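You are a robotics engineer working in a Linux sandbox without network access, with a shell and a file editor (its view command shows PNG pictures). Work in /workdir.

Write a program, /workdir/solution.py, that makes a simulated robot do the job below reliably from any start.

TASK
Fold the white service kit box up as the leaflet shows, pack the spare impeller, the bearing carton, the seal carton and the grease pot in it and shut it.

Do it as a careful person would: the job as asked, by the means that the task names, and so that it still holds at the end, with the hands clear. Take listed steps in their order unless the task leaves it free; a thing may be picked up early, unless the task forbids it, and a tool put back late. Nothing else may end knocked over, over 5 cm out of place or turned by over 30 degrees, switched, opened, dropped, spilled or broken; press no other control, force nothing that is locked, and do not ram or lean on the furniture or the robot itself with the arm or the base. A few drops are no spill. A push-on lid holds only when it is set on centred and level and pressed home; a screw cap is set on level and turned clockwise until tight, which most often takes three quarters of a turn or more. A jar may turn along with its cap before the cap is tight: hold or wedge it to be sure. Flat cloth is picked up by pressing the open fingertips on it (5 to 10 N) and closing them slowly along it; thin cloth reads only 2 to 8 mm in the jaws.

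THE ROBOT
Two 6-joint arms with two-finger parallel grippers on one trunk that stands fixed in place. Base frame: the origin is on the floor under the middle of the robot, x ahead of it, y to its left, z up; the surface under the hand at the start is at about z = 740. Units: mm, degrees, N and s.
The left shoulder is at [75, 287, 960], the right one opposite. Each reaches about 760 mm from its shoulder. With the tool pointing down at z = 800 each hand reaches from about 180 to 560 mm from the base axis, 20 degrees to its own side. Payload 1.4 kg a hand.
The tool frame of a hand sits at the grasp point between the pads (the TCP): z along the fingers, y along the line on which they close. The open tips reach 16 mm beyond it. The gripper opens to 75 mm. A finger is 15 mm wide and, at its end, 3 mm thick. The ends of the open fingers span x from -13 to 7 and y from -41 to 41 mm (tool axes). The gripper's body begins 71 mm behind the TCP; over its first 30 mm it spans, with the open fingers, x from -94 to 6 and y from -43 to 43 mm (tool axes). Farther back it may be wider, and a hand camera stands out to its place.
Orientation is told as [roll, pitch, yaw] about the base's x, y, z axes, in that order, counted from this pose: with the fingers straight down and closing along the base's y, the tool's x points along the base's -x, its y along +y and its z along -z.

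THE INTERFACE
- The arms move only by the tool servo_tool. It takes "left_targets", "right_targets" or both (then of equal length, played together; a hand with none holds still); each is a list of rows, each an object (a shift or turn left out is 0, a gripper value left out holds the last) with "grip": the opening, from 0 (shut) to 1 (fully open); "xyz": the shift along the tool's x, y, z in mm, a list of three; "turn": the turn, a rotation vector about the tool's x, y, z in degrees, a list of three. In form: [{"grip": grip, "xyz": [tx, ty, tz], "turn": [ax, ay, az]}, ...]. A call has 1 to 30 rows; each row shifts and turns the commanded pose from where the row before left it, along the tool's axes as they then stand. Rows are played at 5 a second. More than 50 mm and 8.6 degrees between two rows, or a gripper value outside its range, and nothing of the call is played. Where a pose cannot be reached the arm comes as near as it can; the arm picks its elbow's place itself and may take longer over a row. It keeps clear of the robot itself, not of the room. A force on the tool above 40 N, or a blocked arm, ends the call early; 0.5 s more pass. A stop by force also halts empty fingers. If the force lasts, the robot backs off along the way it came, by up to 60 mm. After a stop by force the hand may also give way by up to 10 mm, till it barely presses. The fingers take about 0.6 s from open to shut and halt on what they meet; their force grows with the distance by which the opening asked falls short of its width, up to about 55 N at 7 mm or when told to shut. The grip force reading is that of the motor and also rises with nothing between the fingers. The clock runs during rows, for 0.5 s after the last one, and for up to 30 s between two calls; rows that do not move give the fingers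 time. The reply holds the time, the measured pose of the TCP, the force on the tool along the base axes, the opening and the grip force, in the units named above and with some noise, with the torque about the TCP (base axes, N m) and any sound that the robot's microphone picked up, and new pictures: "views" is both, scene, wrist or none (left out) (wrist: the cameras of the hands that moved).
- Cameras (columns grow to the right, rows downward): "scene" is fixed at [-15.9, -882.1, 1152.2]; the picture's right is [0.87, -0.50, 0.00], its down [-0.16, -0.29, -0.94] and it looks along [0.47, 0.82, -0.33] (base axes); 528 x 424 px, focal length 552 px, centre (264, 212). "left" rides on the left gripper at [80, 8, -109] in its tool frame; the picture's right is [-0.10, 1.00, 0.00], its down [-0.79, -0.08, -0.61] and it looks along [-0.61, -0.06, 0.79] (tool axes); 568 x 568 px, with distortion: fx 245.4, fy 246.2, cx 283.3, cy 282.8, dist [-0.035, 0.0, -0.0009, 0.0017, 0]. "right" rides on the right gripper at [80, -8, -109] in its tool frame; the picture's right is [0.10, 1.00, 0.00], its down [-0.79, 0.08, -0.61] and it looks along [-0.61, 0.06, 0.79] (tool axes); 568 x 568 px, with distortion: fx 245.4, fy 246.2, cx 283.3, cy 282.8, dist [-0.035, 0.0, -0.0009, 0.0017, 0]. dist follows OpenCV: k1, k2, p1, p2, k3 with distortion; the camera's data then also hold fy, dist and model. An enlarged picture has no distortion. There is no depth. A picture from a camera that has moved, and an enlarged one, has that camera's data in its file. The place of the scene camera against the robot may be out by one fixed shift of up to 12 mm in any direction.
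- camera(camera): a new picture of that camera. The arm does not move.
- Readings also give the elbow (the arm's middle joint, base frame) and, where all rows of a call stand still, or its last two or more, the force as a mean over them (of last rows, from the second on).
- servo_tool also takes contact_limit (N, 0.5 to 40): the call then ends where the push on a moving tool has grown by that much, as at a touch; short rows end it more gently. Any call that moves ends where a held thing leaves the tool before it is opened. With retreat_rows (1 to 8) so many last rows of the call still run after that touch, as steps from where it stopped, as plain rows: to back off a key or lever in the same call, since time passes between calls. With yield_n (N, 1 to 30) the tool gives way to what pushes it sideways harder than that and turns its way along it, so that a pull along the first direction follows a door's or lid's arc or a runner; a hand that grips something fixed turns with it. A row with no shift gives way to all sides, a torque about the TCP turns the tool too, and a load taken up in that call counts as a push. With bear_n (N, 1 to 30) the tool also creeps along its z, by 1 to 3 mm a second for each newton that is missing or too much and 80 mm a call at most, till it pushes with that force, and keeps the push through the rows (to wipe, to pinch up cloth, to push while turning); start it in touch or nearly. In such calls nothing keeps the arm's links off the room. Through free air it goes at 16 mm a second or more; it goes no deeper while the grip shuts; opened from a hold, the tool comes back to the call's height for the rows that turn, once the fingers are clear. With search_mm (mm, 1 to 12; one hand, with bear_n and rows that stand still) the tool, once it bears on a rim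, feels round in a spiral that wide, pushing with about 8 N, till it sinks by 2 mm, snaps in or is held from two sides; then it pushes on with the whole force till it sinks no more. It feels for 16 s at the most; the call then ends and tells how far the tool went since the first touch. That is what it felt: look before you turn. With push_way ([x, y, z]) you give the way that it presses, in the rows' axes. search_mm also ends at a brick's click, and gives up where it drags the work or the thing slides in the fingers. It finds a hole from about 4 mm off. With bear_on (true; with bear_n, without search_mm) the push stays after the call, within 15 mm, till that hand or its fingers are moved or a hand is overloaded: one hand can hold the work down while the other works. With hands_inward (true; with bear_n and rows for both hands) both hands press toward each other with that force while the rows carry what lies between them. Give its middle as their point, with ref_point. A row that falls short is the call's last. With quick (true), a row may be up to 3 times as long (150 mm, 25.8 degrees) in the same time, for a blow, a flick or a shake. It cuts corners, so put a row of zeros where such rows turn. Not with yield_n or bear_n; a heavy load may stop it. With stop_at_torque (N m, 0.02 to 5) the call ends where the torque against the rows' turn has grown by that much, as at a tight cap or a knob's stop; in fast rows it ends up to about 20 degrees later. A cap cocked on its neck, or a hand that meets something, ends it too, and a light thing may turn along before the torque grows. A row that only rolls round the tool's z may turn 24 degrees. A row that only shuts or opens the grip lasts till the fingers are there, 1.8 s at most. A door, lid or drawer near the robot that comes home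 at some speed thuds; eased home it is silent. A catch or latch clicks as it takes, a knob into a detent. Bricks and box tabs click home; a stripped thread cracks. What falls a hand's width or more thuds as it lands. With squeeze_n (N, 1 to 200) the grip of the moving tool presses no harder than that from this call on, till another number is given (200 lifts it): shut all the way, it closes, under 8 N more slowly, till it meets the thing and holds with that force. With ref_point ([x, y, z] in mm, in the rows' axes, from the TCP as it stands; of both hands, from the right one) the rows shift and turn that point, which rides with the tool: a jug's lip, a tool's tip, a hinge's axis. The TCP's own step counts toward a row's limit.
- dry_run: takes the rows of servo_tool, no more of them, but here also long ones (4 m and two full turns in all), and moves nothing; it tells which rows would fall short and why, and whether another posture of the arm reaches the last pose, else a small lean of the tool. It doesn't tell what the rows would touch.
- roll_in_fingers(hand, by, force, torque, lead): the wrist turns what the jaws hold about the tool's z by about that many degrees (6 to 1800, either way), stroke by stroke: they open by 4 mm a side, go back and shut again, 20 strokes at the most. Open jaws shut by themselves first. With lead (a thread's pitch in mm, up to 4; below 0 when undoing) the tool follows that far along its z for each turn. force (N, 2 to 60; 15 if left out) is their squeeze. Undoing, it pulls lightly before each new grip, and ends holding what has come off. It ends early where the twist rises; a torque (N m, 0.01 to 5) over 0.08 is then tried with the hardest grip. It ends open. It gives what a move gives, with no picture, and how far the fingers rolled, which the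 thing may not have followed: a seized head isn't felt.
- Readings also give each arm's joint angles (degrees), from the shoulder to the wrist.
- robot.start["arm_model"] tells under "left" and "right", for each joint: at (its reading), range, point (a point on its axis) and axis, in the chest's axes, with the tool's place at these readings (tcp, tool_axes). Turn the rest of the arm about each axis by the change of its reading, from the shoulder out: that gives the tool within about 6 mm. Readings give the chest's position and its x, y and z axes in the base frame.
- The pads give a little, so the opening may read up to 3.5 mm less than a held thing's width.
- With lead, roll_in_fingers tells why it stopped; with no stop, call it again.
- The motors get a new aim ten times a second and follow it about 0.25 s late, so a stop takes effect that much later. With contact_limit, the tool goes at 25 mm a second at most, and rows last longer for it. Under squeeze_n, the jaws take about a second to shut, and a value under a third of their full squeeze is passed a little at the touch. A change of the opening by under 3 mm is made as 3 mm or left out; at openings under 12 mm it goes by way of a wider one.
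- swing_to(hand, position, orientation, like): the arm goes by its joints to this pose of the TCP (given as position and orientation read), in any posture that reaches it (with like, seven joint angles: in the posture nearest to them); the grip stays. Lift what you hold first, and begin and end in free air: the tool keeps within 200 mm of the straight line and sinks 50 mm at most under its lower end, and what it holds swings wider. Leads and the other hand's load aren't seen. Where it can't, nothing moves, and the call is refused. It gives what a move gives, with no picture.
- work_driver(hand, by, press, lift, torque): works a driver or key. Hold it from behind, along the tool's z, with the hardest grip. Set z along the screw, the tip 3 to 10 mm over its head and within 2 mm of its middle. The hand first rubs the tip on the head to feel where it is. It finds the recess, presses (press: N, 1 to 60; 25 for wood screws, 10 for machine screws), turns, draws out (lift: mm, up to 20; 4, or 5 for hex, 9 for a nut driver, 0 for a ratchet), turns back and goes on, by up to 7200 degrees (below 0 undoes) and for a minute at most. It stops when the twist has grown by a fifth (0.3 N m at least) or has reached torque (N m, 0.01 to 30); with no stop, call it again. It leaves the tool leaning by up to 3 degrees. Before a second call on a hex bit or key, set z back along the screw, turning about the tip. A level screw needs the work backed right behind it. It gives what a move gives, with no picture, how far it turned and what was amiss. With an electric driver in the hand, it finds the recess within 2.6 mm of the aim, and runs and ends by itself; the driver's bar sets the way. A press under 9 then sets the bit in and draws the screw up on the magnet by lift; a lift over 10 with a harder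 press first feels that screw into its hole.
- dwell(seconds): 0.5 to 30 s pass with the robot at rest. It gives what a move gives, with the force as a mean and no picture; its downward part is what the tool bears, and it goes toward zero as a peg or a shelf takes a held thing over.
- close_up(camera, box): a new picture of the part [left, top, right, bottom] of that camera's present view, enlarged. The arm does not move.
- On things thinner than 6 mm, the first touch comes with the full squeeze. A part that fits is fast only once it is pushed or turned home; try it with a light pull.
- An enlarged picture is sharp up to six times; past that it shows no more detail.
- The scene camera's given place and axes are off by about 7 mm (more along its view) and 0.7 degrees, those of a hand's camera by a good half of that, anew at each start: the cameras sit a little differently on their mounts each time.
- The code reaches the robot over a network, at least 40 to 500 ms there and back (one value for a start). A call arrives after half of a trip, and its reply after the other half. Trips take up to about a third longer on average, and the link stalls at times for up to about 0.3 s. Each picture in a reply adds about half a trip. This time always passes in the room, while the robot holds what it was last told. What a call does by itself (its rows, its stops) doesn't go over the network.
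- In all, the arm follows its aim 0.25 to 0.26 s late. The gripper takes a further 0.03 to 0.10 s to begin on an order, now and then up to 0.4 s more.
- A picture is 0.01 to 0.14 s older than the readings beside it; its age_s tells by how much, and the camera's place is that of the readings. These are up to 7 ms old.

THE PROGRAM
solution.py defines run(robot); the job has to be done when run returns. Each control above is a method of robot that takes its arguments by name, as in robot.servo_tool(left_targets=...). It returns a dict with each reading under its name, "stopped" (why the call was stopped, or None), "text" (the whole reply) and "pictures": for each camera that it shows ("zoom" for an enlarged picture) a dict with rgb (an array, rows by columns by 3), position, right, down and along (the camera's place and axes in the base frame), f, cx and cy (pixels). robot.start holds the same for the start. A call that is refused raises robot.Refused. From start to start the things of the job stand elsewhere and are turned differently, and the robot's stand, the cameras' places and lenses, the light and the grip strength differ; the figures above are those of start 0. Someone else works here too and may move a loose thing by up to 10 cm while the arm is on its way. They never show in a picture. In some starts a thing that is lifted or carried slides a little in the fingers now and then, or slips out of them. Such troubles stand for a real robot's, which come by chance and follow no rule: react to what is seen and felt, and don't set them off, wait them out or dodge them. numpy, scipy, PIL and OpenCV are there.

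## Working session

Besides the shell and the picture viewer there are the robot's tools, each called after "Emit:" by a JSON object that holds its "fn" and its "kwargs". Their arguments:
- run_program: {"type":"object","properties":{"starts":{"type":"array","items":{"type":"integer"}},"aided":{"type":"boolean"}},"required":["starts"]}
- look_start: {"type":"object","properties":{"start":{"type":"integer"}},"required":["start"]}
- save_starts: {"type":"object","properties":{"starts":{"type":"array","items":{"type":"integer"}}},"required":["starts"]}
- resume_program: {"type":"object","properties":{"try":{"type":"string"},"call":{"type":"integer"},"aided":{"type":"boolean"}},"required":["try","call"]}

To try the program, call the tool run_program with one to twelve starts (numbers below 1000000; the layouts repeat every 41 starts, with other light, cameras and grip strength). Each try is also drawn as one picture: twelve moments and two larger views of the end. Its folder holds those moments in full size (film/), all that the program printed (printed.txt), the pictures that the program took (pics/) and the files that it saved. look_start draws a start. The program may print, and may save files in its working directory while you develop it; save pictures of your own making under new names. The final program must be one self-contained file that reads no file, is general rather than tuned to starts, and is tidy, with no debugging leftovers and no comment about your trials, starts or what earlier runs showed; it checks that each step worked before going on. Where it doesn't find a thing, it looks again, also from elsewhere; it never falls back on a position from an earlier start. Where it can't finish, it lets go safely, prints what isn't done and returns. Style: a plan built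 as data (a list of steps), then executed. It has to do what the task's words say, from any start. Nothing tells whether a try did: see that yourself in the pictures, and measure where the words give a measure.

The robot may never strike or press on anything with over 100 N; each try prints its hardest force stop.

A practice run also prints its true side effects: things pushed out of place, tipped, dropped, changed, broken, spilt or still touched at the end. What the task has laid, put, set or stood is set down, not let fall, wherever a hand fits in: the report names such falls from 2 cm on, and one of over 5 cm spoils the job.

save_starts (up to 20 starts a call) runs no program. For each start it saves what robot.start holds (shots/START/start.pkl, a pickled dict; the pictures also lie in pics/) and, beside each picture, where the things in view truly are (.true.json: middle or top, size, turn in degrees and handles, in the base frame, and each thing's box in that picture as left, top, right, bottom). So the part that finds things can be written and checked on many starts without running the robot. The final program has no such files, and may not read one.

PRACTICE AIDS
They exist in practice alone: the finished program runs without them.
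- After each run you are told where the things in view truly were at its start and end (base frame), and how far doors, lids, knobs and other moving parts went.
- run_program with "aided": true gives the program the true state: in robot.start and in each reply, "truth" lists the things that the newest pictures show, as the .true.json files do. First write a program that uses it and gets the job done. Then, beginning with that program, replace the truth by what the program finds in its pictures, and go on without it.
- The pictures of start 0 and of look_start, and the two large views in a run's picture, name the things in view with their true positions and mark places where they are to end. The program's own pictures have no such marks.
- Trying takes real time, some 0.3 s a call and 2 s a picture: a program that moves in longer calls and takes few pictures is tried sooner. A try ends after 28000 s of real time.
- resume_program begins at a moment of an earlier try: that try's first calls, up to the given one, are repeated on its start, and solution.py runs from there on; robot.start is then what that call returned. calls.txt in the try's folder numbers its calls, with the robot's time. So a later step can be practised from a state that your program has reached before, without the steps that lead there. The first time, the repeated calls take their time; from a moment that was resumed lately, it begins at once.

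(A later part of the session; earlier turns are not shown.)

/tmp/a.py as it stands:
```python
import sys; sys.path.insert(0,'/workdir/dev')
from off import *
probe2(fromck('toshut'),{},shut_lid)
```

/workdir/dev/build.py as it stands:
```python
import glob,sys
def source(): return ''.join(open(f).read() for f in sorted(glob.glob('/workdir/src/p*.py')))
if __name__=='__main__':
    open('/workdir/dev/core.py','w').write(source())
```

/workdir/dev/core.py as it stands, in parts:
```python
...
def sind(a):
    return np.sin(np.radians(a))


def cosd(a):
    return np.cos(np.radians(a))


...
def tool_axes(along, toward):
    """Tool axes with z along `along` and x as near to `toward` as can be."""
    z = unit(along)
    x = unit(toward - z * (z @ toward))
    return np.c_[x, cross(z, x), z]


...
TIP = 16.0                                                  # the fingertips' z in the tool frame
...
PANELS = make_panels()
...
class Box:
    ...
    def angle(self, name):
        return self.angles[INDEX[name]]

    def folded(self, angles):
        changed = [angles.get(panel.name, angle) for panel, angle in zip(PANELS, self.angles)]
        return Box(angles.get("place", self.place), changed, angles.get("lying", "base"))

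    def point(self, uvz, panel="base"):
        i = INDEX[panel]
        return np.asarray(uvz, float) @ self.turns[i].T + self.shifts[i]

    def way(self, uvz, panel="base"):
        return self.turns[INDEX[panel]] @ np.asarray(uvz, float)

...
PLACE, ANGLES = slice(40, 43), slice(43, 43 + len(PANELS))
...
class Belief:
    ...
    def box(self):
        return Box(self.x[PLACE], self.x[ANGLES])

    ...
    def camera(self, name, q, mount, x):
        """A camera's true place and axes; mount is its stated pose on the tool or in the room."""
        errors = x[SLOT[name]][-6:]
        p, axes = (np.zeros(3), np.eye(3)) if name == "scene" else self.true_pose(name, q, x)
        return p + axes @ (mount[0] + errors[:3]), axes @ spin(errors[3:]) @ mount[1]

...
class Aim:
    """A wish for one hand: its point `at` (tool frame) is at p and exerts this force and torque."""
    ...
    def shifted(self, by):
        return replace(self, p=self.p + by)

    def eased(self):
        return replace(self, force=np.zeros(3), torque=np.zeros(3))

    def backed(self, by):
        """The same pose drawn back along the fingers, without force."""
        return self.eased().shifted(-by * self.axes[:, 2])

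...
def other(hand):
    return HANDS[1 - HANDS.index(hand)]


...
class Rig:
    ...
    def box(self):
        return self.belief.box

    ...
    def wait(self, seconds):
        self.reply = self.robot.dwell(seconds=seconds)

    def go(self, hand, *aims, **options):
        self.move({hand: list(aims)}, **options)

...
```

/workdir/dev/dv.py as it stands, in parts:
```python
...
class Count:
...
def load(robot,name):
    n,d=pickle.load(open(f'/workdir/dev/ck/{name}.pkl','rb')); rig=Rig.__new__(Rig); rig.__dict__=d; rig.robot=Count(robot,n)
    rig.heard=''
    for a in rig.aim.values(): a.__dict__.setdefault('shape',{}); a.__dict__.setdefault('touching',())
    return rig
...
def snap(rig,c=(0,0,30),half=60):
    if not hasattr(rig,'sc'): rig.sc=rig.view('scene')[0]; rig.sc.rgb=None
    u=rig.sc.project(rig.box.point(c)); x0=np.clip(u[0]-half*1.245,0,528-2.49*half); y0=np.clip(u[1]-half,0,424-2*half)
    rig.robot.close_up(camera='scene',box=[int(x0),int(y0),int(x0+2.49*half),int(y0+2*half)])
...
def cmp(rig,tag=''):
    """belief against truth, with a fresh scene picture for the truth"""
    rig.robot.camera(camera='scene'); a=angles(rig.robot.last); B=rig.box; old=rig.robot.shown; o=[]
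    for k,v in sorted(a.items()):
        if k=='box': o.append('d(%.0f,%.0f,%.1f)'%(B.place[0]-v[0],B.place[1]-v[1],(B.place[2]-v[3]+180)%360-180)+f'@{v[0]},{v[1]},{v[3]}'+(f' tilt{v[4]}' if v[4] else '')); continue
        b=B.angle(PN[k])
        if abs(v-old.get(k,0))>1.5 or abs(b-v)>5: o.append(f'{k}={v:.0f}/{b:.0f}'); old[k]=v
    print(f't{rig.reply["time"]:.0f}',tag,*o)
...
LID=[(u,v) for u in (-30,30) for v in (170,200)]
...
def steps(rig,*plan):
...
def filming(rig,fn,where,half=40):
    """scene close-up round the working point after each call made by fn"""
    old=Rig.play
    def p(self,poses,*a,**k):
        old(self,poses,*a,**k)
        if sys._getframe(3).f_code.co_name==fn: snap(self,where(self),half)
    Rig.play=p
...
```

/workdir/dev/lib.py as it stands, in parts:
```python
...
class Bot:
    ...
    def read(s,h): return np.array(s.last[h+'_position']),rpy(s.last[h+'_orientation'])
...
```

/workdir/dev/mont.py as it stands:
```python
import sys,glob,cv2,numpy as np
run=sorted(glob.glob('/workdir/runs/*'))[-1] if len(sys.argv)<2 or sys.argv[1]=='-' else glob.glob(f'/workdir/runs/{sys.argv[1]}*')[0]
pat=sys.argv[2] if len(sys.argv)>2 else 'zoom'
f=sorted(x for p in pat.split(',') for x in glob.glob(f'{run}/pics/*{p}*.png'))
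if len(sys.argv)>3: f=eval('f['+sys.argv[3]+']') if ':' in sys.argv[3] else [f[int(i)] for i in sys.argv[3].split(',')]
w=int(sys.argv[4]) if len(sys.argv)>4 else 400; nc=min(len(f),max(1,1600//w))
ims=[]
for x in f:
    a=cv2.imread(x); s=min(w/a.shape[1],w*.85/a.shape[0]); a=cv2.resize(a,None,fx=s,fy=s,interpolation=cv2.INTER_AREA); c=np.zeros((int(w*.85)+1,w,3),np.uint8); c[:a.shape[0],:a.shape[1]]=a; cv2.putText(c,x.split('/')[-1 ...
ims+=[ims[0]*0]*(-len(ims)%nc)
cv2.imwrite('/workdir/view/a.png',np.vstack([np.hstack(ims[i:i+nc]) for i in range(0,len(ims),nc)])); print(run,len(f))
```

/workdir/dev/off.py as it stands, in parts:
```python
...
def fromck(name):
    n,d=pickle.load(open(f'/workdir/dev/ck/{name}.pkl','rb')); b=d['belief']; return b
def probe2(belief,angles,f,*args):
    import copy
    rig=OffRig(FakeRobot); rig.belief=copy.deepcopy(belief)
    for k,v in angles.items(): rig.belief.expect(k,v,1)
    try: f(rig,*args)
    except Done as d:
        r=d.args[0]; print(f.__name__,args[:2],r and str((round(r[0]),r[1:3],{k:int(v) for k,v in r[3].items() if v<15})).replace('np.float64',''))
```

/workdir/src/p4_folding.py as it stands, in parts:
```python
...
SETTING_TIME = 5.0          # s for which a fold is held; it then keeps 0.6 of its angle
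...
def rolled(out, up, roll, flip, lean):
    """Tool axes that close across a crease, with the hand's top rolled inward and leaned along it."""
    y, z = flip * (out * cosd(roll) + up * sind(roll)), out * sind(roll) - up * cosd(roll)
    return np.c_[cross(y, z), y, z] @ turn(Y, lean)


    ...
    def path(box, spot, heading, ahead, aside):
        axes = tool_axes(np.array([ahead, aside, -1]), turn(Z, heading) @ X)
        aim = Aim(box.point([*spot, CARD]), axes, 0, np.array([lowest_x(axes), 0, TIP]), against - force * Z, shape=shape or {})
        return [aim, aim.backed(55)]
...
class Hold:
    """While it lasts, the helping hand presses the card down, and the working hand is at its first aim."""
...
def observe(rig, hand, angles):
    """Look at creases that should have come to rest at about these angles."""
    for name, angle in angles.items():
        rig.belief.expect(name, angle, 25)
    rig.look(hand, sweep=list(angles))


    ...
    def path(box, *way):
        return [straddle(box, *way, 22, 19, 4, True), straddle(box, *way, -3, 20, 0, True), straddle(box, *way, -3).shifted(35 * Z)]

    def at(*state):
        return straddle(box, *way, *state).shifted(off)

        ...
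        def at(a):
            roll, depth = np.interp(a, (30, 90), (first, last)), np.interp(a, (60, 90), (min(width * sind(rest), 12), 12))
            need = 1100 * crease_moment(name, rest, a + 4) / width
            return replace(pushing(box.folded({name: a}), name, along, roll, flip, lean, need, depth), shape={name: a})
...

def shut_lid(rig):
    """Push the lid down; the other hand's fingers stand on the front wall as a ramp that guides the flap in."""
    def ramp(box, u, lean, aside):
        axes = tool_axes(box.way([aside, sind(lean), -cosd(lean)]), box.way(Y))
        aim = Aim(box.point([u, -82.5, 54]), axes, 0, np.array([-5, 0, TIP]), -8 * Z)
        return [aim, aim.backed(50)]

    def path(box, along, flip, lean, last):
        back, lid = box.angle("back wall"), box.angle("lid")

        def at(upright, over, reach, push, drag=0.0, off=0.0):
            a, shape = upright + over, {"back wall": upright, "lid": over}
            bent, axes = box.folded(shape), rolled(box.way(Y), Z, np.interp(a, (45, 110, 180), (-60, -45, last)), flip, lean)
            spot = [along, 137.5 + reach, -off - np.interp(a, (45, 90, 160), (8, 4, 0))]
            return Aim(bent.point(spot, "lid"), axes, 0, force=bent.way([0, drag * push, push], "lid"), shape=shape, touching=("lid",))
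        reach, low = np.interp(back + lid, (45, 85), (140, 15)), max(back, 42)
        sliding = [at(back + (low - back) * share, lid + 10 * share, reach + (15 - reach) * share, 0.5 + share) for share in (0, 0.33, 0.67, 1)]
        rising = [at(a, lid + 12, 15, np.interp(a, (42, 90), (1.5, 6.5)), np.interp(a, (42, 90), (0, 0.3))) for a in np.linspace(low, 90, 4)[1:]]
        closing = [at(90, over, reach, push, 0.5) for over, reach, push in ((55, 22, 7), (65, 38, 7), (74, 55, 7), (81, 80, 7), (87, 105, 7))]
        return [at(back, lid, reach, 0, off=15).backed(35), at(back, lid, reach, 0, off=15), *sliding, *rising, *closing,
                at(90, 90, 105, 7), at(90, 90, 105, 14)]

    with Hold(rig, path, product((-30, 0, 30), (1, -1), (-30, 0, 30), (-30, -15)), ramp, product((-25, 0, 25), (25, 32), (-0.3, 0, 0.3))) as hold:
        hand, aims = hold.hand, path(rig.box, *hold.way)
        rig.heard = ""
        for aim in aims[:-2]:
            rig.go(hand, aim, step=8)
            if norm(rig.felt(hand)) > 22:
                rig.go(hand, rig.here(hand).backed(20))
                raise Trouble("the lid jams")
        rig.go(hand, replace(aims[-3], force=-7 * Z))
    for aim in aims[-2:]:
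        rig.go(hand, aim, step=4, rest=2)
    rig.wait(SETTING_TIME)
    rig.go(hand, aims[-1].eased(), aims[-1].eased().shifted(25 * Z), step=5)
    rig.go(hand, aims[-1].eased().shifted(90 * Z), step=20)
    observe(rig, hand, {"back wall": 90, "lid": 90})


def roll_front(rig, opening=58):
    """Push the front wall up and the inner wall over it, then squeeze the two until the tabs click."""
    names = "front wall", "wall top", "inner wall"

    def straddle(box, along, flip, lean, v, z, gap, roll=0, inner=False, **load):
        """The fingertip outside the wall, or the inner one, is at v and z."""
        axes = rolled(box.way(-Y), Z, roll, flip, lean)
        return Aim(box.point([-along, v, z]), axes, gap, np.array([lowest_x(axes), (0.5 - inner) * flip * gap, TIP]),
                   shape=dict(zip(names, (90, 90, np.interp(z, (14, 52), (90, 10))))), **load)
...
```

Emit:
{"fn": "resume_program", "kwargs": {"try": "065_start0", "call": 420, "aided": true}}

```text
start 0: the program ran to its end; ended at 923 s after 41 calls; force stops 0; side effects: sk box lid is still touched; picture: runs/068_start0/film.png
truly, at the start (base frame, mm): white service kit box middle [428.0, 18.0, 741.0], turned -175.0 degrees; spare impeller middle [639.0, 179.0, 749.0], turned 109.0 degrees; white service kit box inside top [428.0, 16.0, 743.0], turned -175.0 degrees; bearing carton middle [424.0, 270.0, 748.0], turned -92.0 degrees; seal carton middle [508.0, -498.0, 749.0], turned -111.0 degrees; grease pot middle [302.0, -366.0, 749.0], turned -155.0 degrees; white service kit box right lid wing middle [334.0, -213.0, 741.0], turned to 0.0 degrees (shut 90.0, open 0.0); white service kit box lid middle [446.0, -201.0, 741.0], turned to 0.0 degrees (shut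 90.0, open 0.0); white service kit box lid flap middle [454.0, -303.0, 741.0], turned to 0.0 degrees (shut 90.0, open 0.0); white service kit box right back ear middle [315.0, -104.0, 741.0], turned to 0.0 degrees (shut 90.0, open 0.0); white service kit box right front ear middle [297.0, 120.0, 741.0], turned to -0.0 degrees (shut 90.0, open 0.0); white service kit box back wall middle [437.0, -94.0, 741.0], turned to -0.0 degrees (shut 90.0, open 0.0); white service kit box right side middle [306.0, 8.0, 741.0], turned to 0.0 degrees (shut 90.0, open 0.0); white service kit box left lid wing middle [557.0, -195.0, 741.0], turned to 0.0 degrees (shut 90.0, open 0.0); white service kit box front wall middle [419.0, 130.0, 741.0], turned to -0.0 degrees (shut 90.0, open 0.0); white service kit box wall top middle [416.0, 158.0, 741.0], turned to -0.0 degrees (shut 90.0, open 0.0)
truly, at the end (base frame, mm): white service kit box middle [401.0, 35.0, 741.0], turned 168.0 degrees; spare impeller middle [639.0, 179.0, 749.0], turned 109.0 degrees; white service kit box inside top [401.0, 34.0, 743.0], turned 168.0 degrees; bearing carton middle [424.0, 270.0, 748.0], turned -92.0 degrees; seal carton middle [508.0, -498.0, 749.0], turned -111.0 degrees; grease pot middle [302.0, -366.0, 749.0], turned -155.0 degrees; white service kit box lid middle [394.0, -2.0, 848.0], turned to 57.4 degrees (shut 90.0, open 0.0); white service kit box right lid wing middle [306.0, 33.0, 836.0], turned to 87.7 degrees (shut 90.0, open 0.0); white service kit box lid flap middle [409.0, 71.0, 890.0], turned to 86.4 degrees (shut 90.0, open 0.0); white service kit box back wall middle [383.0, -54.0, 767.0], turned to 78.6 degrees (shut 90.0, open 0.0); white service kit box right back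 ear middle [318.0, -32.0, 767.0], turned to 90.5 degrees (shut 90.0, open 0.0); white service kit box wall top middle [418.0, 117.0, 793.0], turned to 79.3 degrees (shut 90.0, open 0.0); white service kit box right front ear middle [352.0, 131.0, 767.0], turned to 89.6 degrees (shut 90.0, open 0.0); white service kit box right side middle [307.0, 55.0, 767.0], turned to 89.4 degrees (shut 90.0, open 0.0); white service kit box left lid wing middle [488.0, -5.0, 836.0], turned to 87.7 degrees (shut 90.0, open 0.0); white service kit box front wall middle [419.0, 120.0, 767.0], turned to 89.5 degrees (shut 90.0, open 0.0)
truly, parts that move: white service kit box right lid wing turns from 90 (shut) to 0 (open) degrees: 0 at the start, 0 to 87.8 on the way, 87.7 at the end; white service kit box lid turns from 90 (shut) to 0 (open) degrees: 0 at the start, 0 to 68.7 on the way, 57.4 at the end; white service kit box lid flap turns from 90 (shut) to 0 (open) degrees: 0 at the start, 0 to 87.4 on the way, 86.4 at the end; white service kit box right back ear turns from 90 (shut) to 0 (open) degrees: 0 at the start, 0 to 106.3 on the way, 90.5 at the end; white service kit box right front ear turns from 90 (shut) to 0 (open) degrees: -0 at the start, -0 to 89.6 on the way, 89.6 at the end; white service kit box back wall turns from 90 (shut) to 0 (open) degrees: -0 at the start, -0 to 91.1 on the way, 78.6 at the end; white service kit box right side turns from 90 (shut) to 0 (open) degrees: 0 at the start, 0 to 89.5 on the way, 89.4 at the end; white service kit box left lid wing turns from 90 (shut) to 0 (open) degrees: 0 at the start, 0 to 87.8 on the way, 87.7 at the end
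TROUBLE shut_lid [] the lid jams
t922  BW=79/13 FL=86/86 FW=90/89 LID=58/35 LW=88/88 RBE=90/90 RFE=90/90 RS=89/90 RW=88/88 WT=79/79 d(-4,-9,1.4)@401,35,168
```

```bash
cd /workdir; dev/ls; python3 dev/mont.py - zoom 7: 400
```

```text
  pair ('right', (30, -1, 0, -15), (25, 32, -0.3))
421 r@32,274,108 e2,-1,-3 F0,0,-1 w0/42 box398,23,741,170,0 WT=79 IW=100 FW=90 FL=86 RFE=90 LID=35 RW=88 RS=90 LS=89 LW=88
423 l@42,-106,93 e3,1,-2 F0,0,-1 w0/42
424 l@29,-83,64 e4,0,0 F-2,0,-1 w0/42
425 l@27,-84,53 e2,-2,-1 F-1,1,-6 w0/42
426 l@27,-84,53 e-1,0,0 F-1,0,-10 w0/41
428 r@31,272,110 e1,-2,-1 F-2,1,-1 w0/42
430 r@32,242,92 e2,-2,-2 F0,0,0 w0/42
432 r@30,232,105 e0,-1,1 F2,-1,1 w0/42
434 r@32,185,101 e2,-3,2 F1,-1,1 w0/41 LID=43 BW=19
436 r@33,149,82 e3,-2,4 F1,-2,-1 w0/42 LID=49 BW=28 RBE=90
438 r@30,127,53 e0,-4,2 F-2,-2,-1 w0/42 BW=42 LID=53 LBE=90
440 r@28,105,69 e-2,-9,8 F0,-1,1 w0/42 BW=61
442 r@28,84,72 e-2,-12,6 F0,-2,1 w0/42 BW=77 LID=55
444 r@29,62,70 e-1,-16,5 F-2,-2,-1 w0/42 LID=59 BW=90
446 r@30,48,74 e0,-22,7 F-2,-2,-1 w0/42 LID=64
448 r@28,39,72 e-2,-14,2 F-1,-5,-3 w0/42 LID=69
450 r@28,39,72 e-2,5,3 F-2,-10,-9 w0/42
452 r@29,36,73 e-1,29,6 F-2,-14,-15 w0/42 box399,26,741,169,0 RBE=95
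454 r@30,37,73 e0,55,14 F0,-15,-19 w0/42 RBE=106
456 r@28,38,93 e-1,-1,0 F0,0,0 w0/42 LID=60 BW=84 RBE=91
458 l@43,-122,119 e-5,0,5 F0,-1,1 w0/42 BW=82
/workdir/runs/068_start0 9
```

```bash
cd /workdir
python3 - <<'E'
s=open('src/p4_folding.py').read()
a=s.index('        rising = [at(a, lid + 12'); b=s.index('def roll_front')
new='''        rising = [at(a, lid + 14, 18, np.interp(a, (42, 90), (1, 3.5))) for a in np.linspace(low, 90, 4)[1:]]
        closing = [at(90, over, 40, push, 0.25) for over, push in ((60, 4), (70, 6), (76, 9), (82, 11), (87, 13))]
        return [at(back, lid, reach, 0, off=15).backed(35), at(back, lid, reach, 0, off=15), *sliding, *rising, *closing,
                at(90, 90, 40, 13, 0.1), at(90, 90, 40, 18, 0.1)]

    with Hold(rig, path, product((-30, 0, 30), (1, -1), (-30, 0, 30), (-30, -15)), ramp, product((-25, 0, 25), (25, 32), (-0.3, 0, 0.3))) as hold:
        hand, aims = hold.hand, path(rig.box, *hold.way)
        rig.heard = ""
        for aim in aims[:10]:
            rig.go(hand, aim, step=8)
        rig.go(other(hand), replace(rig.aim[other(hand)], axes=ramp(rig.box, hold.help[0], 8, hold.help[2])[0].axes), swing=5)
        for aim in aims[10:-2]:
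            rig.go(hand, aim, step=4, rest=1)
        rig.go(hand, replace(aims[-3], force=-13 * Z))
    for aim in aims[-2:]:
        rig.go(hand, aim, step=4, rest=2)
    rig.wait(SETTING_TIME)
    for force in (12, 8, 4, 0):
        rig.go(hand, replace(aims[-1], force=-force * Z), rest=1)
    rig.go(hand, aims[-1].eased().shifted(15 * Z), step=5)
    rig.go(hand, aims[-1].eased().shifted(120 * Z + 60 * rig.box.way(Y)), step=20)
    observe(rig, hand, {"back wall": 90, "lid": 90})


'''
open('src/p4_folding.py','w').write(s[:a]+new+s[b:])
E
python3 dev/build.py; python3 /tmp/a.py
```

```text
shut_lid () (8, ('right', ((30, -1, 0, -15), (25, 32, 0))), {'lag': 14})
```

Emit:
{"fn": "resume_program", "kwargs": {"try": "065_start0", "call": 420, "aided": true}}

```text
start 0: the program ran to its end; ended at 944 s after 63 calls; force stops 0; side effects: none; picture: runs/069_start0/film.png
truly, at the start (base frame, mm): white service kit box middle [428.0, 18.0, 741.0], turned -175.0 degrees; spare impeller middle [639.0, 179.0, 749.0], turned 109.0 degrees; white service kit box inside top [428.0, 16.0, 743.0], turned -175.0 degrees; bearing carton middle [424.0, 270.0, 748.0], turned -92.0 degrees; seal carton middle [508.0, -498.0, 749.0], turned -111.0 degrees; grease pot middle [302.0, -366.0, 749.0], turned -155.0 degrees; white service kit box right lid wing middle [334.0, -213.0, 741.0], turned to 0.0 degrees (shut 90.0, open 0.0); white service kit box lid middle [446.0, -201.0, 741.0], turned to 0.0 degrees (shut 90.0, open 0.0); white service kit box lid flap middle [454.0, -303.0, 741.0], turned to 0.0 degrees (shut 90.0, open 0.0); white service kit box right back ear middle [315.0, -104.0, 741.0], turned to 0.0 degrees (shut 90.0, open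 0.0); white service kit box right front ear middle [297.0, 120.0, 741.0], turned to -0.0 degrees (shut 90.0, open 0.0); white service kit box back wall middle [437.0, -94.0, 741.0], turned to -0.0 degrees (shut 90.0, open 0.0); white service kit box right side middle [306.0, 8.0, 741.0], turned to 0.0 degrees (shut 90.0, open 0.0); white service kit box left lid wing middle [557.0, -195.0, 741.0], turned to 0.0 degrees (shut 90.0, open 0.0); white service kit box front wall middle [419.0, 130.0, 741.0], turned to -0.0 degrees (shut 90.0, open 0.0); white service kit box wall top middle [416.0, 158.0, 741.0], turned to -0.0 degrees (shut 90.0, open 0.0)
truly, at the end (base frame, mm): white service kit box middle [400.0, 30.0, 741.0], turned 169.0 degrees; spare impeller middle [639.0, 179.0, 749.0], turned 109.0 degrees; white service kit box inside top [399.0, 29.0, 743.0], turned 169.0 degrees; bearing carton middle [424.0, 270.0, 748.0], turned -92.0 degrees; seal carton middle [508.0, -498.0, 749.0], turned -111.0 degrees; grease pot middle [302.0, -366.0, 749.0], turned -155.0 degrees; white service kit box lid flap middle [391.0, -12.0, 930.0], turned to 86.3 degrees (shut 90.0, open 0.0); white service kit box lid middle [382.0, -58.0, 859.0], turned to 56.7 degrees (shut 90.0, open 0.0); white service kit box wall top middle [416.0, 112.0, 793.0], turned to 79.5 degrees (shut 90.0, open 0.0); white service kit box right lid wing middle [295.0, -20.0, 856.0], turned to 87.8 degrees (shut 90.0, open 0.0); white service kit box inner wall middle [415.0, 108.0, 769.0], turned to 99.5 degrees (shut 90.0, open 0.0); white service kit box front wall middle [417.0, 115.0, 767.0], turned to 89.5 degrees (shut 90.0, open 0.0); white service kit box right front ear middle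 [350.0, 126.0, 767.0], turned to 89.6 degrees (shut 90.0, open 0.0); white service kit box left lid wing middle [476.0, -57.0, 856.0], turned to 87.8 degrees (shut 90.0, open 0.0); white service kit box right side middle [305.0, 50.0, 767.0], turned to 89.5 degrees (shut 90.0, open 0.0); white service kit box right back ear middle [316.0, -38.0, 767.0], turned to 88.4 degrees (shut 90.0, open 0.0)
truly, parts that move: white service kit box right lid wing turns from 90 (shut) to 0 (open) degrees: 0 at the start, 0 to 88 on the way, 87.8 at the end; white service kit box lid turns from 90 (shut) to 0 (open) degrees: 0 at the start, 0 to 91.9 on the way, 56.7 at the end; white service kit box lid flap turns from 90 (shut) to 0 (open) degrees: 0 at the start, 0 to 106.4 on the way, 86.3 at the end; white service kit box right back ear turns from 90 (shut) to 0 (open) degrees: 0 at the start, 0 to 90.5 on the way, 88.4 at the end; white service kit box right front ear turns from 90 (shut) to 0 (open) degrees: -0 at the start, -0 to 89.7 on the way, 89.6 at the end; white service kit box back wall turns from 90 (shut) to 0 (open) degrees: -0 at the start, -0 to 90.5 on the way, 85.6 at the end; white service kit box right side turns from 90 (shut) to 0 (open) degrees: 0 at the start, 0 to 89.5 on the way, 89.5 at the end; white service kit box left lid wing turns from 90 (shut) to 0 (open) degrees: 0 at the start, 0 to 87.8 on the way, 87.8 at the end
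t922 shut_lid  FL=86/86 FW=90/90 IW=100/100 LID=57/57 LW=88/88 RBE=88/88 RFE=90/90 RS=90/90 RW=88/88 WT=80/80 d(0,0,0.0)@400,30,169
t944  d(0,0,0.0)@400,30,169
```

```bash
cd /workdir; dev/ls | tail -n +12; python3 dev/mont.py - zoom 9: 400
```

```text
438 r@29,128,52 e-1,-3,2 F-1,-2,-1 w0/42 BW=41 LID=53 LBE=90
440 r@29,108,68 e-1,-5,4 F1,-1,0 w0/42 BW=59
442 r@31,90,68 e1,-4,0 F1,-2,1 w0/42 BW=76
444 r@31,71,64 e1,-4,-2 F-2,-3,-1 w0/41 BW=90 LID=56
446 r@33,50,70 e3,-3,-4 F-1,-3,-1 w0/41 LID=66
448 l@27,-83,53 e1,0,0 F0,1,-6 w0/42 FL=97
450 r@32,50,71 e2,1,3 F-2,-7,-7 w0/42
452 r@32,46,61 e2,-2,-3 F-1,-5,-7 w0/42 FL=106 LID=80
454 r@32,47,60 e2,-1,1 F-2,-6,-12 w0/42
456 r@32,46,61 e2,0,4 F-1,-7,-15 w0/42
458 r@33,46,61 e3,-1,5 F-1,-3,-17 w0/42
460 l@22,-95,129 e-5,-2,2 F1,0,1 w0/42 LID=92 FL=96
461 r@32,47,53 e2,1,-1 F-1,-3,-13 w0/42
463 r@33,47,53 e3,0,-1 F0,-4,-19 w0/41
466 r@33,46,53 e3,0,-1 F-1,-1,-13 w0/42
468 r@33,47,52 e3,0,-2 F-1,-3,-12 w0/42
470 r@32,47,52 e2,1,-2 F0,-2,-8 w0/42
472 r@32,47,52 e2,0,-2 F0,-2,-5 w0/42
474 r@31,44,69 e1,-2,0 F1,-1,0 w0/42 box399,25,741,170,0 LID=75 FL=87 BW=86
476 r@31,102,175 e1,-4,1 F-1,0,0 w0/41 box400,30,741,169,0 LID=57 RBE=88
/workdir/runs/069_start0 16
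```

```bash
cd /workdir
cat dev/t17.py; cat > /tmp/a.py <<'E'
import sys; sys.path.insert(0,'/workdir/dev')
from off import *
b=fromck('wings'); print(b.box.place,{p.name:round(a) for p,a in zip(PANELS,b.box.angles)})
for place in ((421,27,143),(400,25,160),(395,25,175),(400,20,190)):
    b.x[PLACE]=place; print(place); probe2(b,{},twist_panel,'flap',[(u,329) for u in (-40,40)],(0,-20,20),100)
E
python3 /tmp/a.py
```

```text
from off import *
import dv
S={'left side':89,'right side':89,'front wall':90,'wall top':81,'inner wall':98,**{n:90 for n in INDEX if 'ear' in n}}
def T(ang,f,*a,place=(385,31,181)):
    r=probe(place,{**S,**ang},f,*a); print(f.__name__,a,r and (round(r[0]),r[1:3],{k:int(v) for k,v in r[3].items() if v<15}))
    if not r: diag(place,{**S,**ang},f,*a)
if __name__=='__main__':
  T({'back wall':22},stand_back)
  B={'back wall':48}
  T(B,dv.wing,'left',115);T(B,dv.wing,'right',115);T({**B,'left wing':68},dv.wing,'left',152);T({**B,'right wing':68},dv.wing,'right',152);T({**B,'right wing':90,'left wing':90},dv.flap,145)
[416.  26. 140.] {'base': 0, 'front wall': 90, 'wall top': 80, 'inner wall': 99, 'back wall': 40, 'lid': 38, 'flap': -5, 'right side': 90, 'right front ear': 90, 'right back ear': 90, 'right wing': 88, 'left side': 89, 'left front ear': 90, 'left back ear': 90, 'left wing': 88}
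(421, 27, 143)
twist_panel ('flap', [(-40, 329), (40, 329)]) (3, ('left', (((40, 329), -1, -45, 20, -20), ((-55, -10), 270, -0.2, 0.8))), {'body': 13, 'Hlag': 8, 'Hcard': 12, 'gap': 12})
(400, 25, 160)
twist_panel ('flap', [(-40, 329), (40, 329)]) None
(395, 25, 175)
twist_panel ('flap', [(-40, 329), (40, 329)]) (6, ('right', (((-40, 329), -1, -45, 20, -20), ((-55, -45), 90, -0.2, -0.4))), {'joints': 11, 'Hcard': 14})
(400, 20, 190)
twist_panel ('flap', [(-40, 329), (40, 329)]) (11, ('right', (((40, 329), -1, -45, 20, -20), ((0, -45), 90, -0.2, -0.4))), {'joints': 12})
```

```bash
cd /workdir; python3 - <<'E'
s=open('src/p4_folding.py').read()
a=s.index('def shut_lid'); b=s.index('def roll_front')
new='''def shut_lid(rig):
    """Push the lid down; the other hand's fingers stand on the front wall and fold the flap in as a ramp."""
    def ramp(box, u, aside, lean=35, inward=0):
        axes = tool_axes(box.way([aside, sind(lean), -cosd(lean)]), box.way(Y))
        aim = Aim(box.point([u, -82.5, 54]), axes, 0, np.array([-5, 0, TIP]), box.way([0, inward, -12]))
        return [aim, aim.backed(50)]

    def path(box, along, flip, lean, last):
        back, lid = box.angle("back wall"), box.angle("lid")

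        def at(upright, over, reach, push, drag=0.0, off=0.0):
            a, shape = upright + over, {"back wall": upright, "lid": over}
            bent, axes = box.folded(shape), rolled(box.way(Y), Z, np.interp(a, (45, 110, 180), (-60, -45, last)), flip, lean)
            spot = [along, 137.5 + reach, -off - np.interp(a, (45, 90, 160), (8, 4, 0))]
            return Aim(bent.point(spot, "lid"), axes, 0, force=bent.way([0, drag * push, push], "lid"), shape=shape, touching=("lid",))
        reach, low = np.interp(back + lid, (45, 85), (140, 15)), max(back, 42)
        sliding = [at(back + (low - back) * share, lid + 10 * share, reach + (15 - reach) * share, 0.5 + share) for share in (0, 0.33, 0.67, 1)]
        rising = [at(a, lid + 14, 18, np.interp(a, (42, 90), (1, 3.5))) for a in np.linspace(low, 90, 4)[1:]]
        climbing = [at(90, *state, 0.6) for state in ((57, 35, 3.5), (61, 65, 2.5), (63, 95, 2), (64, 120, 2))]
        closing = [at(90, over, 115, push, 0.25) for over, push in ((64, 6), (70, 9), (77, 11), (84, 11))]
        return [at(back, lid, reach, 0, off=15).backed(35), at(back, lid, reach, 0, off=15), *sliding, *rising, *climbing, *closing,
                at(90, 90, 115, 8, 0.2), at(90, 90, 115, 14, 0.2)]

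    with Hold(rig, path, product((-30, 0, 30), (1, -1), (-30, 0, 30), (-30, -15)), ramp, product((-25, 0, 25), (-0.3, 0, 0.3))) as hold:
        hand, aims = hold.hand, path(rig.box, *hold.way)
        planted = rig.aim[other(hand)].p
        for aim in aims[:-5]:
            rig.go(hand, aim, step=8)
        for lean, inward in ((22, 2), (10, 4), (0, 4)):
            rig.go(other(hand), replace(ramp(rig.box, *hold.help, lean, inward)[0], p=planted), swing=5)
        for aim in aims[-5:-2]:
            rig.go(hand, aim, step=4, rest=1)
        rig.go(other(hand), rig.aim[other(hand)].eased().shifted(rig.box.way([0, -12, 8])))
    for aim in aims[-2:]:
        rig.go(hand, aim, step=4, rest=2)
    rig.wait(SETTING_TIME)
    for force in (8, 4, 0):
        rig.go(hand, replace(aims[-1], force=-force * Z), rest=1)
    rig.go(hand, aims[-1].eased().shifted(15 * Z), step=5)
    rig.go(hand, aims[-1].eased().shifted(120 * Z + 60 * rig.box.way(Y)), step=20)
    observe(rig, hand, {"back wall": 90, "lid": 90})


'''
open('src/p4_folding.py','w').write(s[:a]+new+s[b:])
E
python3 dev/build.py; cat > /tmp/a.py <<'E'
import sys; sys.path.insert(0,'/workdir/dev')
from off import *
b=fromck('wings')
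for place in ((395,25,170),(400,20,180),(400,20,188)):
    b.x[PLACE]=place; print(place); probe2(b,{'flap':0},twist_panel,'flap',[(u,329) for u in (-40,40)],(0,-20),100); probe2(b,{'flap':60,'back wall':35},shut_lid)
E
python3 /tmp/a.py
cat > solution.py <<'E'
import sys; sys.path.insert(0,'/workdir/dev')
from dv import *
def run(robot):
    rig=load(robot,'wings')
    filming(rig,'shut_lid',lambda r:(0,-30,60),55)
    steps(rig,(carry,(400,20,184)),(flap,100,(0,-20)),('flap60',),(shut_lid,)); rig.wait(20); cmp(rig); snap(rig,(0,0,70),55)
E
```

```text
(395, 25, 170)
twist_panel ('flap', [(-40, 329), (40, 329)]) (1, ('right', (((-40, 329), -1, -45, 20, -20), ((-55, -45), 90, -0.2, -0.4))), {'joints': 4, 'Hcard': 10, 'gap': 14})
shut_lid () (7, ('right', ((30, -1, 0, -15), (25, -0.3))), {'Hlag': 13})
(400, 20, 180)
twist_panel ('flap', [(-40, 329), (40, 329)]) (10, ('right', (((40, 329), -1, -45, 20, -20), ((0, -45), 90, -0.2, -0.4))), {'joints': 12})
shut_lid () (4, ('right', ((30, -1, 0, -30), (25, 0))), {'lag': 11, 'Hjoints': 11})
(400, 20, 188)
twist_panel ('flap', [(-40, 329), (40, 329)]) (10, ('right', (((40, 329), -1, -30, 20, -20), ((-55, -45), 90, -0.2, -0.4))), {})
shut_lid () (0, ('right', ((0, -1, 0, -30), (-25, 0.3))), {'lag': 11, 'Hjoints': 4, 'gap': 12})
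```

Emit:
{"fn": "resume_program", "kwargs": {"try": "064_start0", "call": 377, "aided": true}}

```text
start 0: the program ran to its end; ended at 908 s after 83 calls; force stops 0; side effects: sk box roll is still touched; sk box lid is still touched; sk box flap is still touched; picture: runs/070_start0/film.png
truly, at the start (base frame, mm): white service kit box middle [428.0, 18.0, 741.0], turned -175.0 degrees; spare impeller middle [639.0, 179.0, 749.0], turned 109.0 degrees; white service kit box inside top [428.0, 16.0, 743.0], turned -175.0 degrees; bearing carton middle [424.0, 270.0, 748.0], turned -92.0 degrees; seal carton middle [508.0, -498.0, 749.0], turned -111.0 degrees; grease pot middle [302.0, -366.0, 749.0], turned -155.0 degrees; white service kit box right lid wing middle [334.0, -213.0, 741.0], turned to 0.0 degrees (shut 90.0, open 0.0); white service kit box lid middle [446.0, -201.0, 741.0], turned to 0.0 degrees (shut 90.0, open 0.0); white service kit box lid flap middle [454.0, -303.0, 741.0], turned to 0.0 degrees (shut 90.0, open 0.0); white service kit box right back ear middle [315.0, -104.0, 741.0], turned to 0.0 degrees (shut 90.0, open 0.0); white service kit box right front ear middle [297.0, 120.0, 741.0], turned to -0.0 degrees (shut 90.0, open 0.0); white service kit box back wall middle [437.0, -94.0, 741.0], turned to -0.0 degrees (shut 90.0, open 0.0); white service kit box right side middle [306.0, 8.0, 741.0], turned to 0.0 degrees (shut 90.0, open 0.0); white service kit box left lid wing middle [557.0, -195.0, 741.0], turned to 0.0 degrees (shut 90.0, open 0.0); white service kit box front wall middle [419.0, 130.0, 741.0], turned to -0.0 degrees (shut 90.0, open 0.0); white service kit box wall top middle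 [416.0, 158.0, 741.0], turned to -0.0 degrees (shut 90.0, open 0.0)
truly, at the end (base frame, mm): white service kit box middle [403.0, 21.0, 742.0], turned -175.0 degrees; spare impeller middle [639.0, 179.0, 749.0], turned 109.0 degrees; white service kit box inside top [403.0, 20.0, 744.0], turned -175.0 degrees; bearing carton middle [424.0, 270.0, 748.0], turned -92.0 degrees; seal carton middle [508.0, -498.0, 749.0], turned -111.0 degrees; grease pot middle [302.0, -366.0, 749.0], turned -155.0 degrees; white service kit box wall top middle [396.0, 105.0, 793.0], turned to 89.7 degrees (shut 90.0, open 0.0); white service kit box lid flap middle [397.0, 91.0, 838.0], turned to 84.4 degrees (shut 90.0, open 0.0); white service kit box front wall middle [395.0, 108.0, 767.0], turned to 89.3 degrees (shut 90.0, open 0.0); white service kit box inner wall middle [396.0, 101.0, 767.0], turned to 89.5 degrees (shut 90.0, open 0.0); white service kit box lid middle [405.0, 6.0, 825.0], turned to 71.8 degrees (shut 90.0, open 0.0); white service kit box right front ear middle [329.0, 99.0, 767.0], turned to 89.6 degrees (shut 90.0, open 0.0); white service kit box right lid wing middle [311.0, 8.0, 808.0], turned to 87.7 degrees (shut 90.0, open 0.0); white service kit box right side middle [307.0, 13.0, 768.0], turned to 89.4 degrees (shut 90.0, open 0.0); white service kit box left lid wing middle [496.0, 25.0, 808.0], turned to 87.5 degrees (shut 90.0, open 0.0); white service kit box back wall middle [411.0, -67.0, 768.0], turned to 85.0 degrees (shut 90.0, open 0.0)
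truly, parts that move: white service kit box right lid wing turns from 90 (shut) to 0 (open) degrees: 0 at the start, 0 to 150.1 on the way, 87.7 at the end; white service kit box lid turns from 90 (shut) to 0 (open) degrees: 0 at the start, 0 to 71.8 on the way, 71.8 at the end; white service kit box lid flap turns from 90 (shut) to 0 (open) degrees: 0 at the start, -16 to 95 on the way, 84.4 at the end; white service kit box right back ear turns from 90 (shut) to 0 (open) degrees: 0 at the start, 0 to 90.1 on the way, 89.3 at the end; white service kit box right front ear turns from 90 (shut) to 0 (open) degrees: -0 at the start, -0 to 89.6 on the way, 89.6 at the end; white service kit box back wall turns from 90 (shut) to 0 (open) degrees: -0 at the start, -0 to 90.5 on the way, 85 at the end; white service kit box right side turns from 90 (shut) to 0 (open) degrees: 0 at the start, 0 to 89.6 on the way, 89.4 at the end; white service kit box left lid wing turns from 90 (shut) to 0 (open) degrees: 0 at the start, -1.3 to 150.4 on the way, 87.5 at the end
t784 carry  BW=42/42 FW=90/89 IW=99/99 LBE=90/90 LID=38/38 LS=89/89 RBE=90/90 RFE=90/90 RS=90/90 WT=80/80 d(0,3,-0.5)@401,20,-176
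t826 flap  FL=54/54 LID=34/34 RW=88/88 d(0,0,0.0)@402,19,-175
CK flap60 070_start0 call 408 t 825.9
ODD 456 None ['right hand out of reach, approached as far as the arm can: row 3 (row 3: the arm would meet the other arm; short by 5.0 mm and 1.0 degrees)']
ODD 457 None ['left hand out of reach, approached as far as the arm can: row 1 (row 1: the arm would meet the other arm; short by 8.0 mm and 1.0 degrees)']
TROUBLE shut_lid [] a move fell short
t907  BW=85/36 FL=84/55 IW=90/99 LID=72/34 LW=88/88 WT=90/80 d(-2,0,-0.7)@403,21,-175
```

```bash
cd /workdir; dev/ls | tail -n 24; python3 dev/mont.py - zoom 8: 400
```

```text
414 l@1,-84,64 e1,-1,0 F0,0,-1 w0/41
415 l@1,-83,54 e1,-1,0 F0,1,-4 w0/41 box402,18,741,-175,0
416 l@1,-82,54 e-1,1,0 F2,1,-12 w0/41
418 r@31,198,100 e1,-1,-2 F0,1,1 w0/42
420 r@32,167,80 e2,-3,-1 F0,0,-1 w0/42
422 r@30,152,89 e0,-4,2 F3,-1,1 w0/42
424 r@32,141,80 e2,-4,4 F0,0,-2 w0/42 LID=38 BW=39
426 r@30,130,67 e0,-7,3 F1,-1,0 w0/42 LID=42 BW=43
428 r@31,125,52 e1,-6,2 F0,0,-1 w0/42 BW=47
430 r@31,109,64 e1,-4,0 F0,-1,1 w0/42 BW=63
432 r@32,91,66 e2,-3,-2 F-1,0,2 w0/42 BW=79 LID=46
434 r@31,73,64 e1,-2,-3 F-1,-3,0 w0/42 BW=90 LID=55
436 r@33,51,73 e3,-7,-1 F0,-2,1 w0/42 LID=63
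438 r@33,21,86 e3,-10,0 F-1,-1,0 w0/42 LID=64
440 r@32,-2,96 e2,-5,-1 F-2,-2,0 w0/42
442 r@31,-25,106 e1,-5,-1 F-2,-3,-1 w0/42
444 r@32,-24,102 e2,-8,-2 F1,-2,-4 w0/42 FL=45 LID=72
446 l@0,-89,51 e-2,-6,-3 F1,6,-9 w0/41 FL=50
448 l@0,-90,52 e-2,-7,-2 F-1,10,-13 w0/40 FL=64 LID=69
450 l@-1,-90,53 e-2,-7,0 F-2,11,-12 w0/41 WT=83 IW=96 FL=75
452 r@28,-17,103 e-2,4,10 F-6,-17,-12 w0/42 WT=86 FL=83 IW=94 LID=71
454 r@24,-18,102 e-6,7,22 F-6,-18,-18 w0/41 box402,18,743,-175,1 WT=88 FL=84 IW=92 BW=85
456 r@25,-21,97 e0,0,0 F-8,-22,-22 w0/42 WT=89 IW=90
457 l@0,-85,50 e0,0,0 F1,12,-12 w0/41
/workdir/runs/070_start0 12
```

View /workdir/view/a.png

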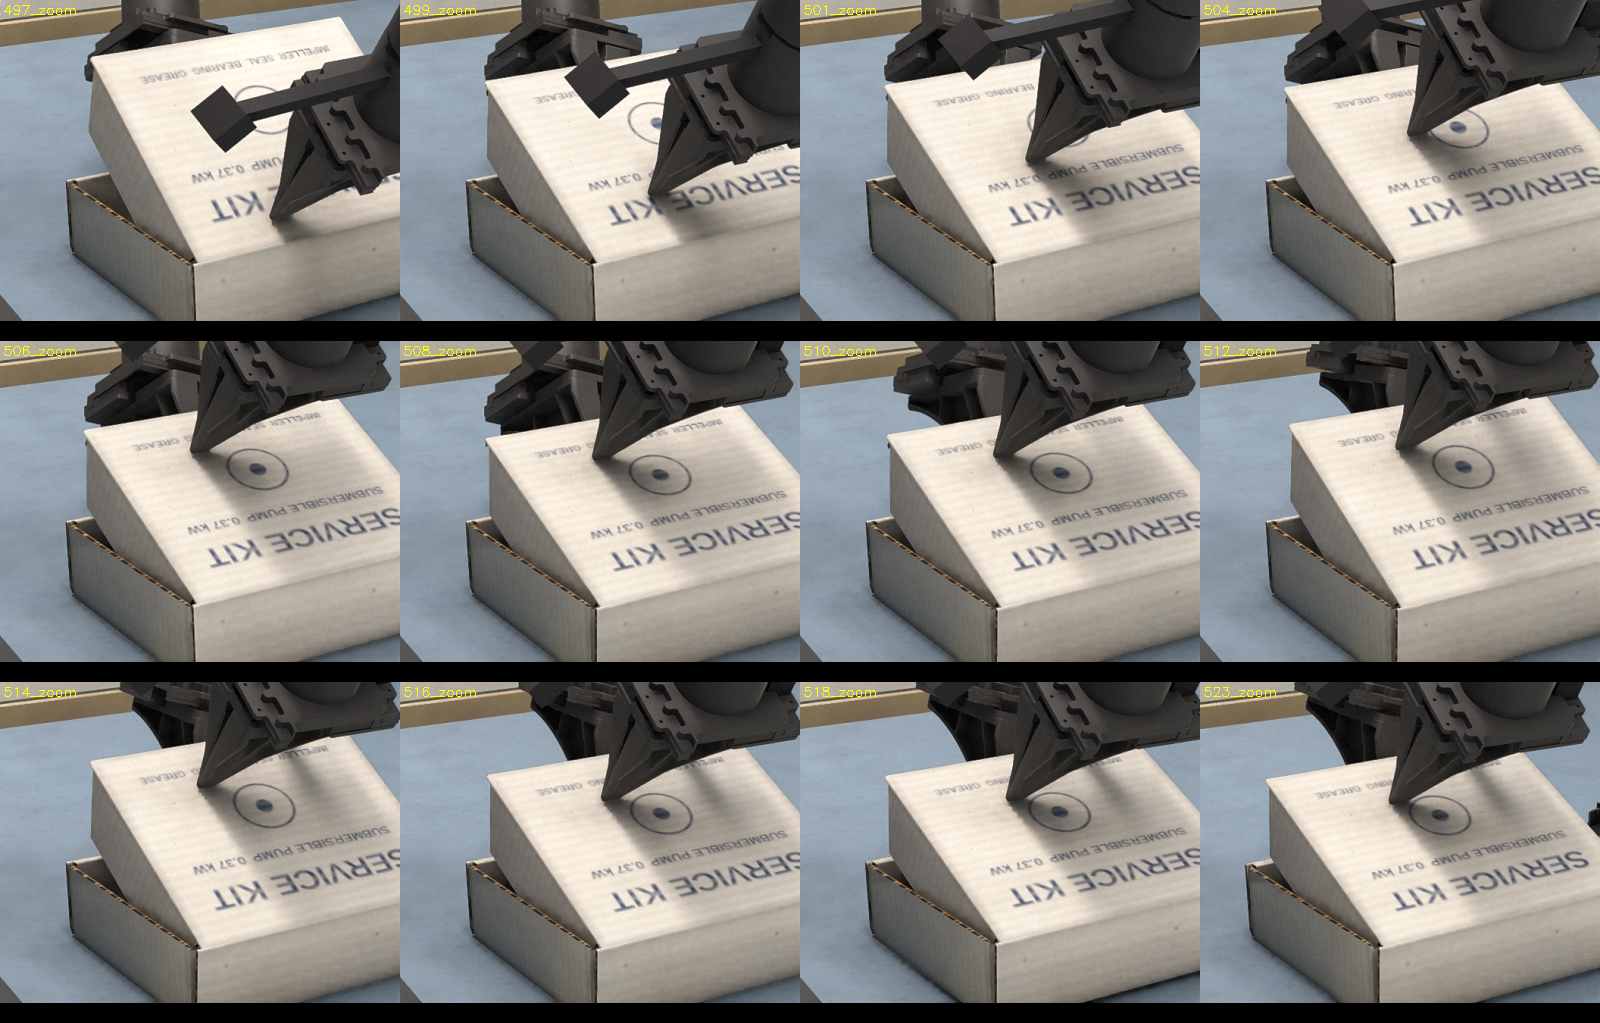

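```bash
cd /workdir; dev/lg | tail -n 9 | cut -c1-150; cat > solution.py <<'E'
import sys; sys.path.insert(0,'/workdir/dev')
from dv import *
def run(robot):
    for c in ('left','right'): r=robot.camera(camera=c)
    robot.close_up(camera='left',box=[130,150,440,460])
    r=robot.camera(camera='scene')
    for t in r['truth']:
        if 'white' in t['name']: print({k:v for k,v in t.items() if k not in('box',)})
E
ls runs/070_start0/pics | tail -5; sed -n 448,458p runs/070_start0/calls.txt | cut -c1-100
```

```text
442 move r@31,-25,106 e1,-5,-1 r0,0,0 F-2,-3,-1 w0/42
444 move r@32,-24,102 e2,-8,-2 r0,0,1 F1,-2,-4 w0/42 FL=45 LID=72
446 move l@0,-89,51 e-2,-6,-3 r0,0,1 F1,6,-9 w0/41 FL=50
448 move l@0,-90,52 e-2,-7,-2 r0,-1,1 F-1,10,-13 w0/40 FL=64 LID=69
450 move l@-1,-90,53 e-2,-7,0 r2,-1,0 F-2,11,-12 w0/41 WT=83 IW=96 FL=75
452 move r@28,-17,103 e-2,4,10 r-1,-1,-1 F-6,-17,-12 w0/42 WT=86 FL=83 IW=94 LID=71
454 move r@24,-18,102 e-6,7,22 r-2,-1,-1 F-6,-18,-18 w0/41 box402,18,743,-175,1 WT=88 FL=84 IW=92 BW=85
456 move r@25,-21,97 e0,0,0 r0,0,0 F-8,-22,-22 w0/42 WT=89 IW=90
457 move l@0,-85,50 e0,0,0 r0,0,0 F1,12,-12 w0/41
518_zoom.png
522_scene.json
522_scene.png
523_zoom.json
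523_zoom.png
448 877.9 s servo_tool
449 878.1 s close_up
450 879.3 s servo_tool
451 879.5 s close_up
452 881.4 s servo_tool
453 881.6 s close_up
454 883.6 s servo_tool
455 883.8 s close_up
456 885.2 s servo_tool
457 886.1 s servo_tool
458 906.8 s dwell
```

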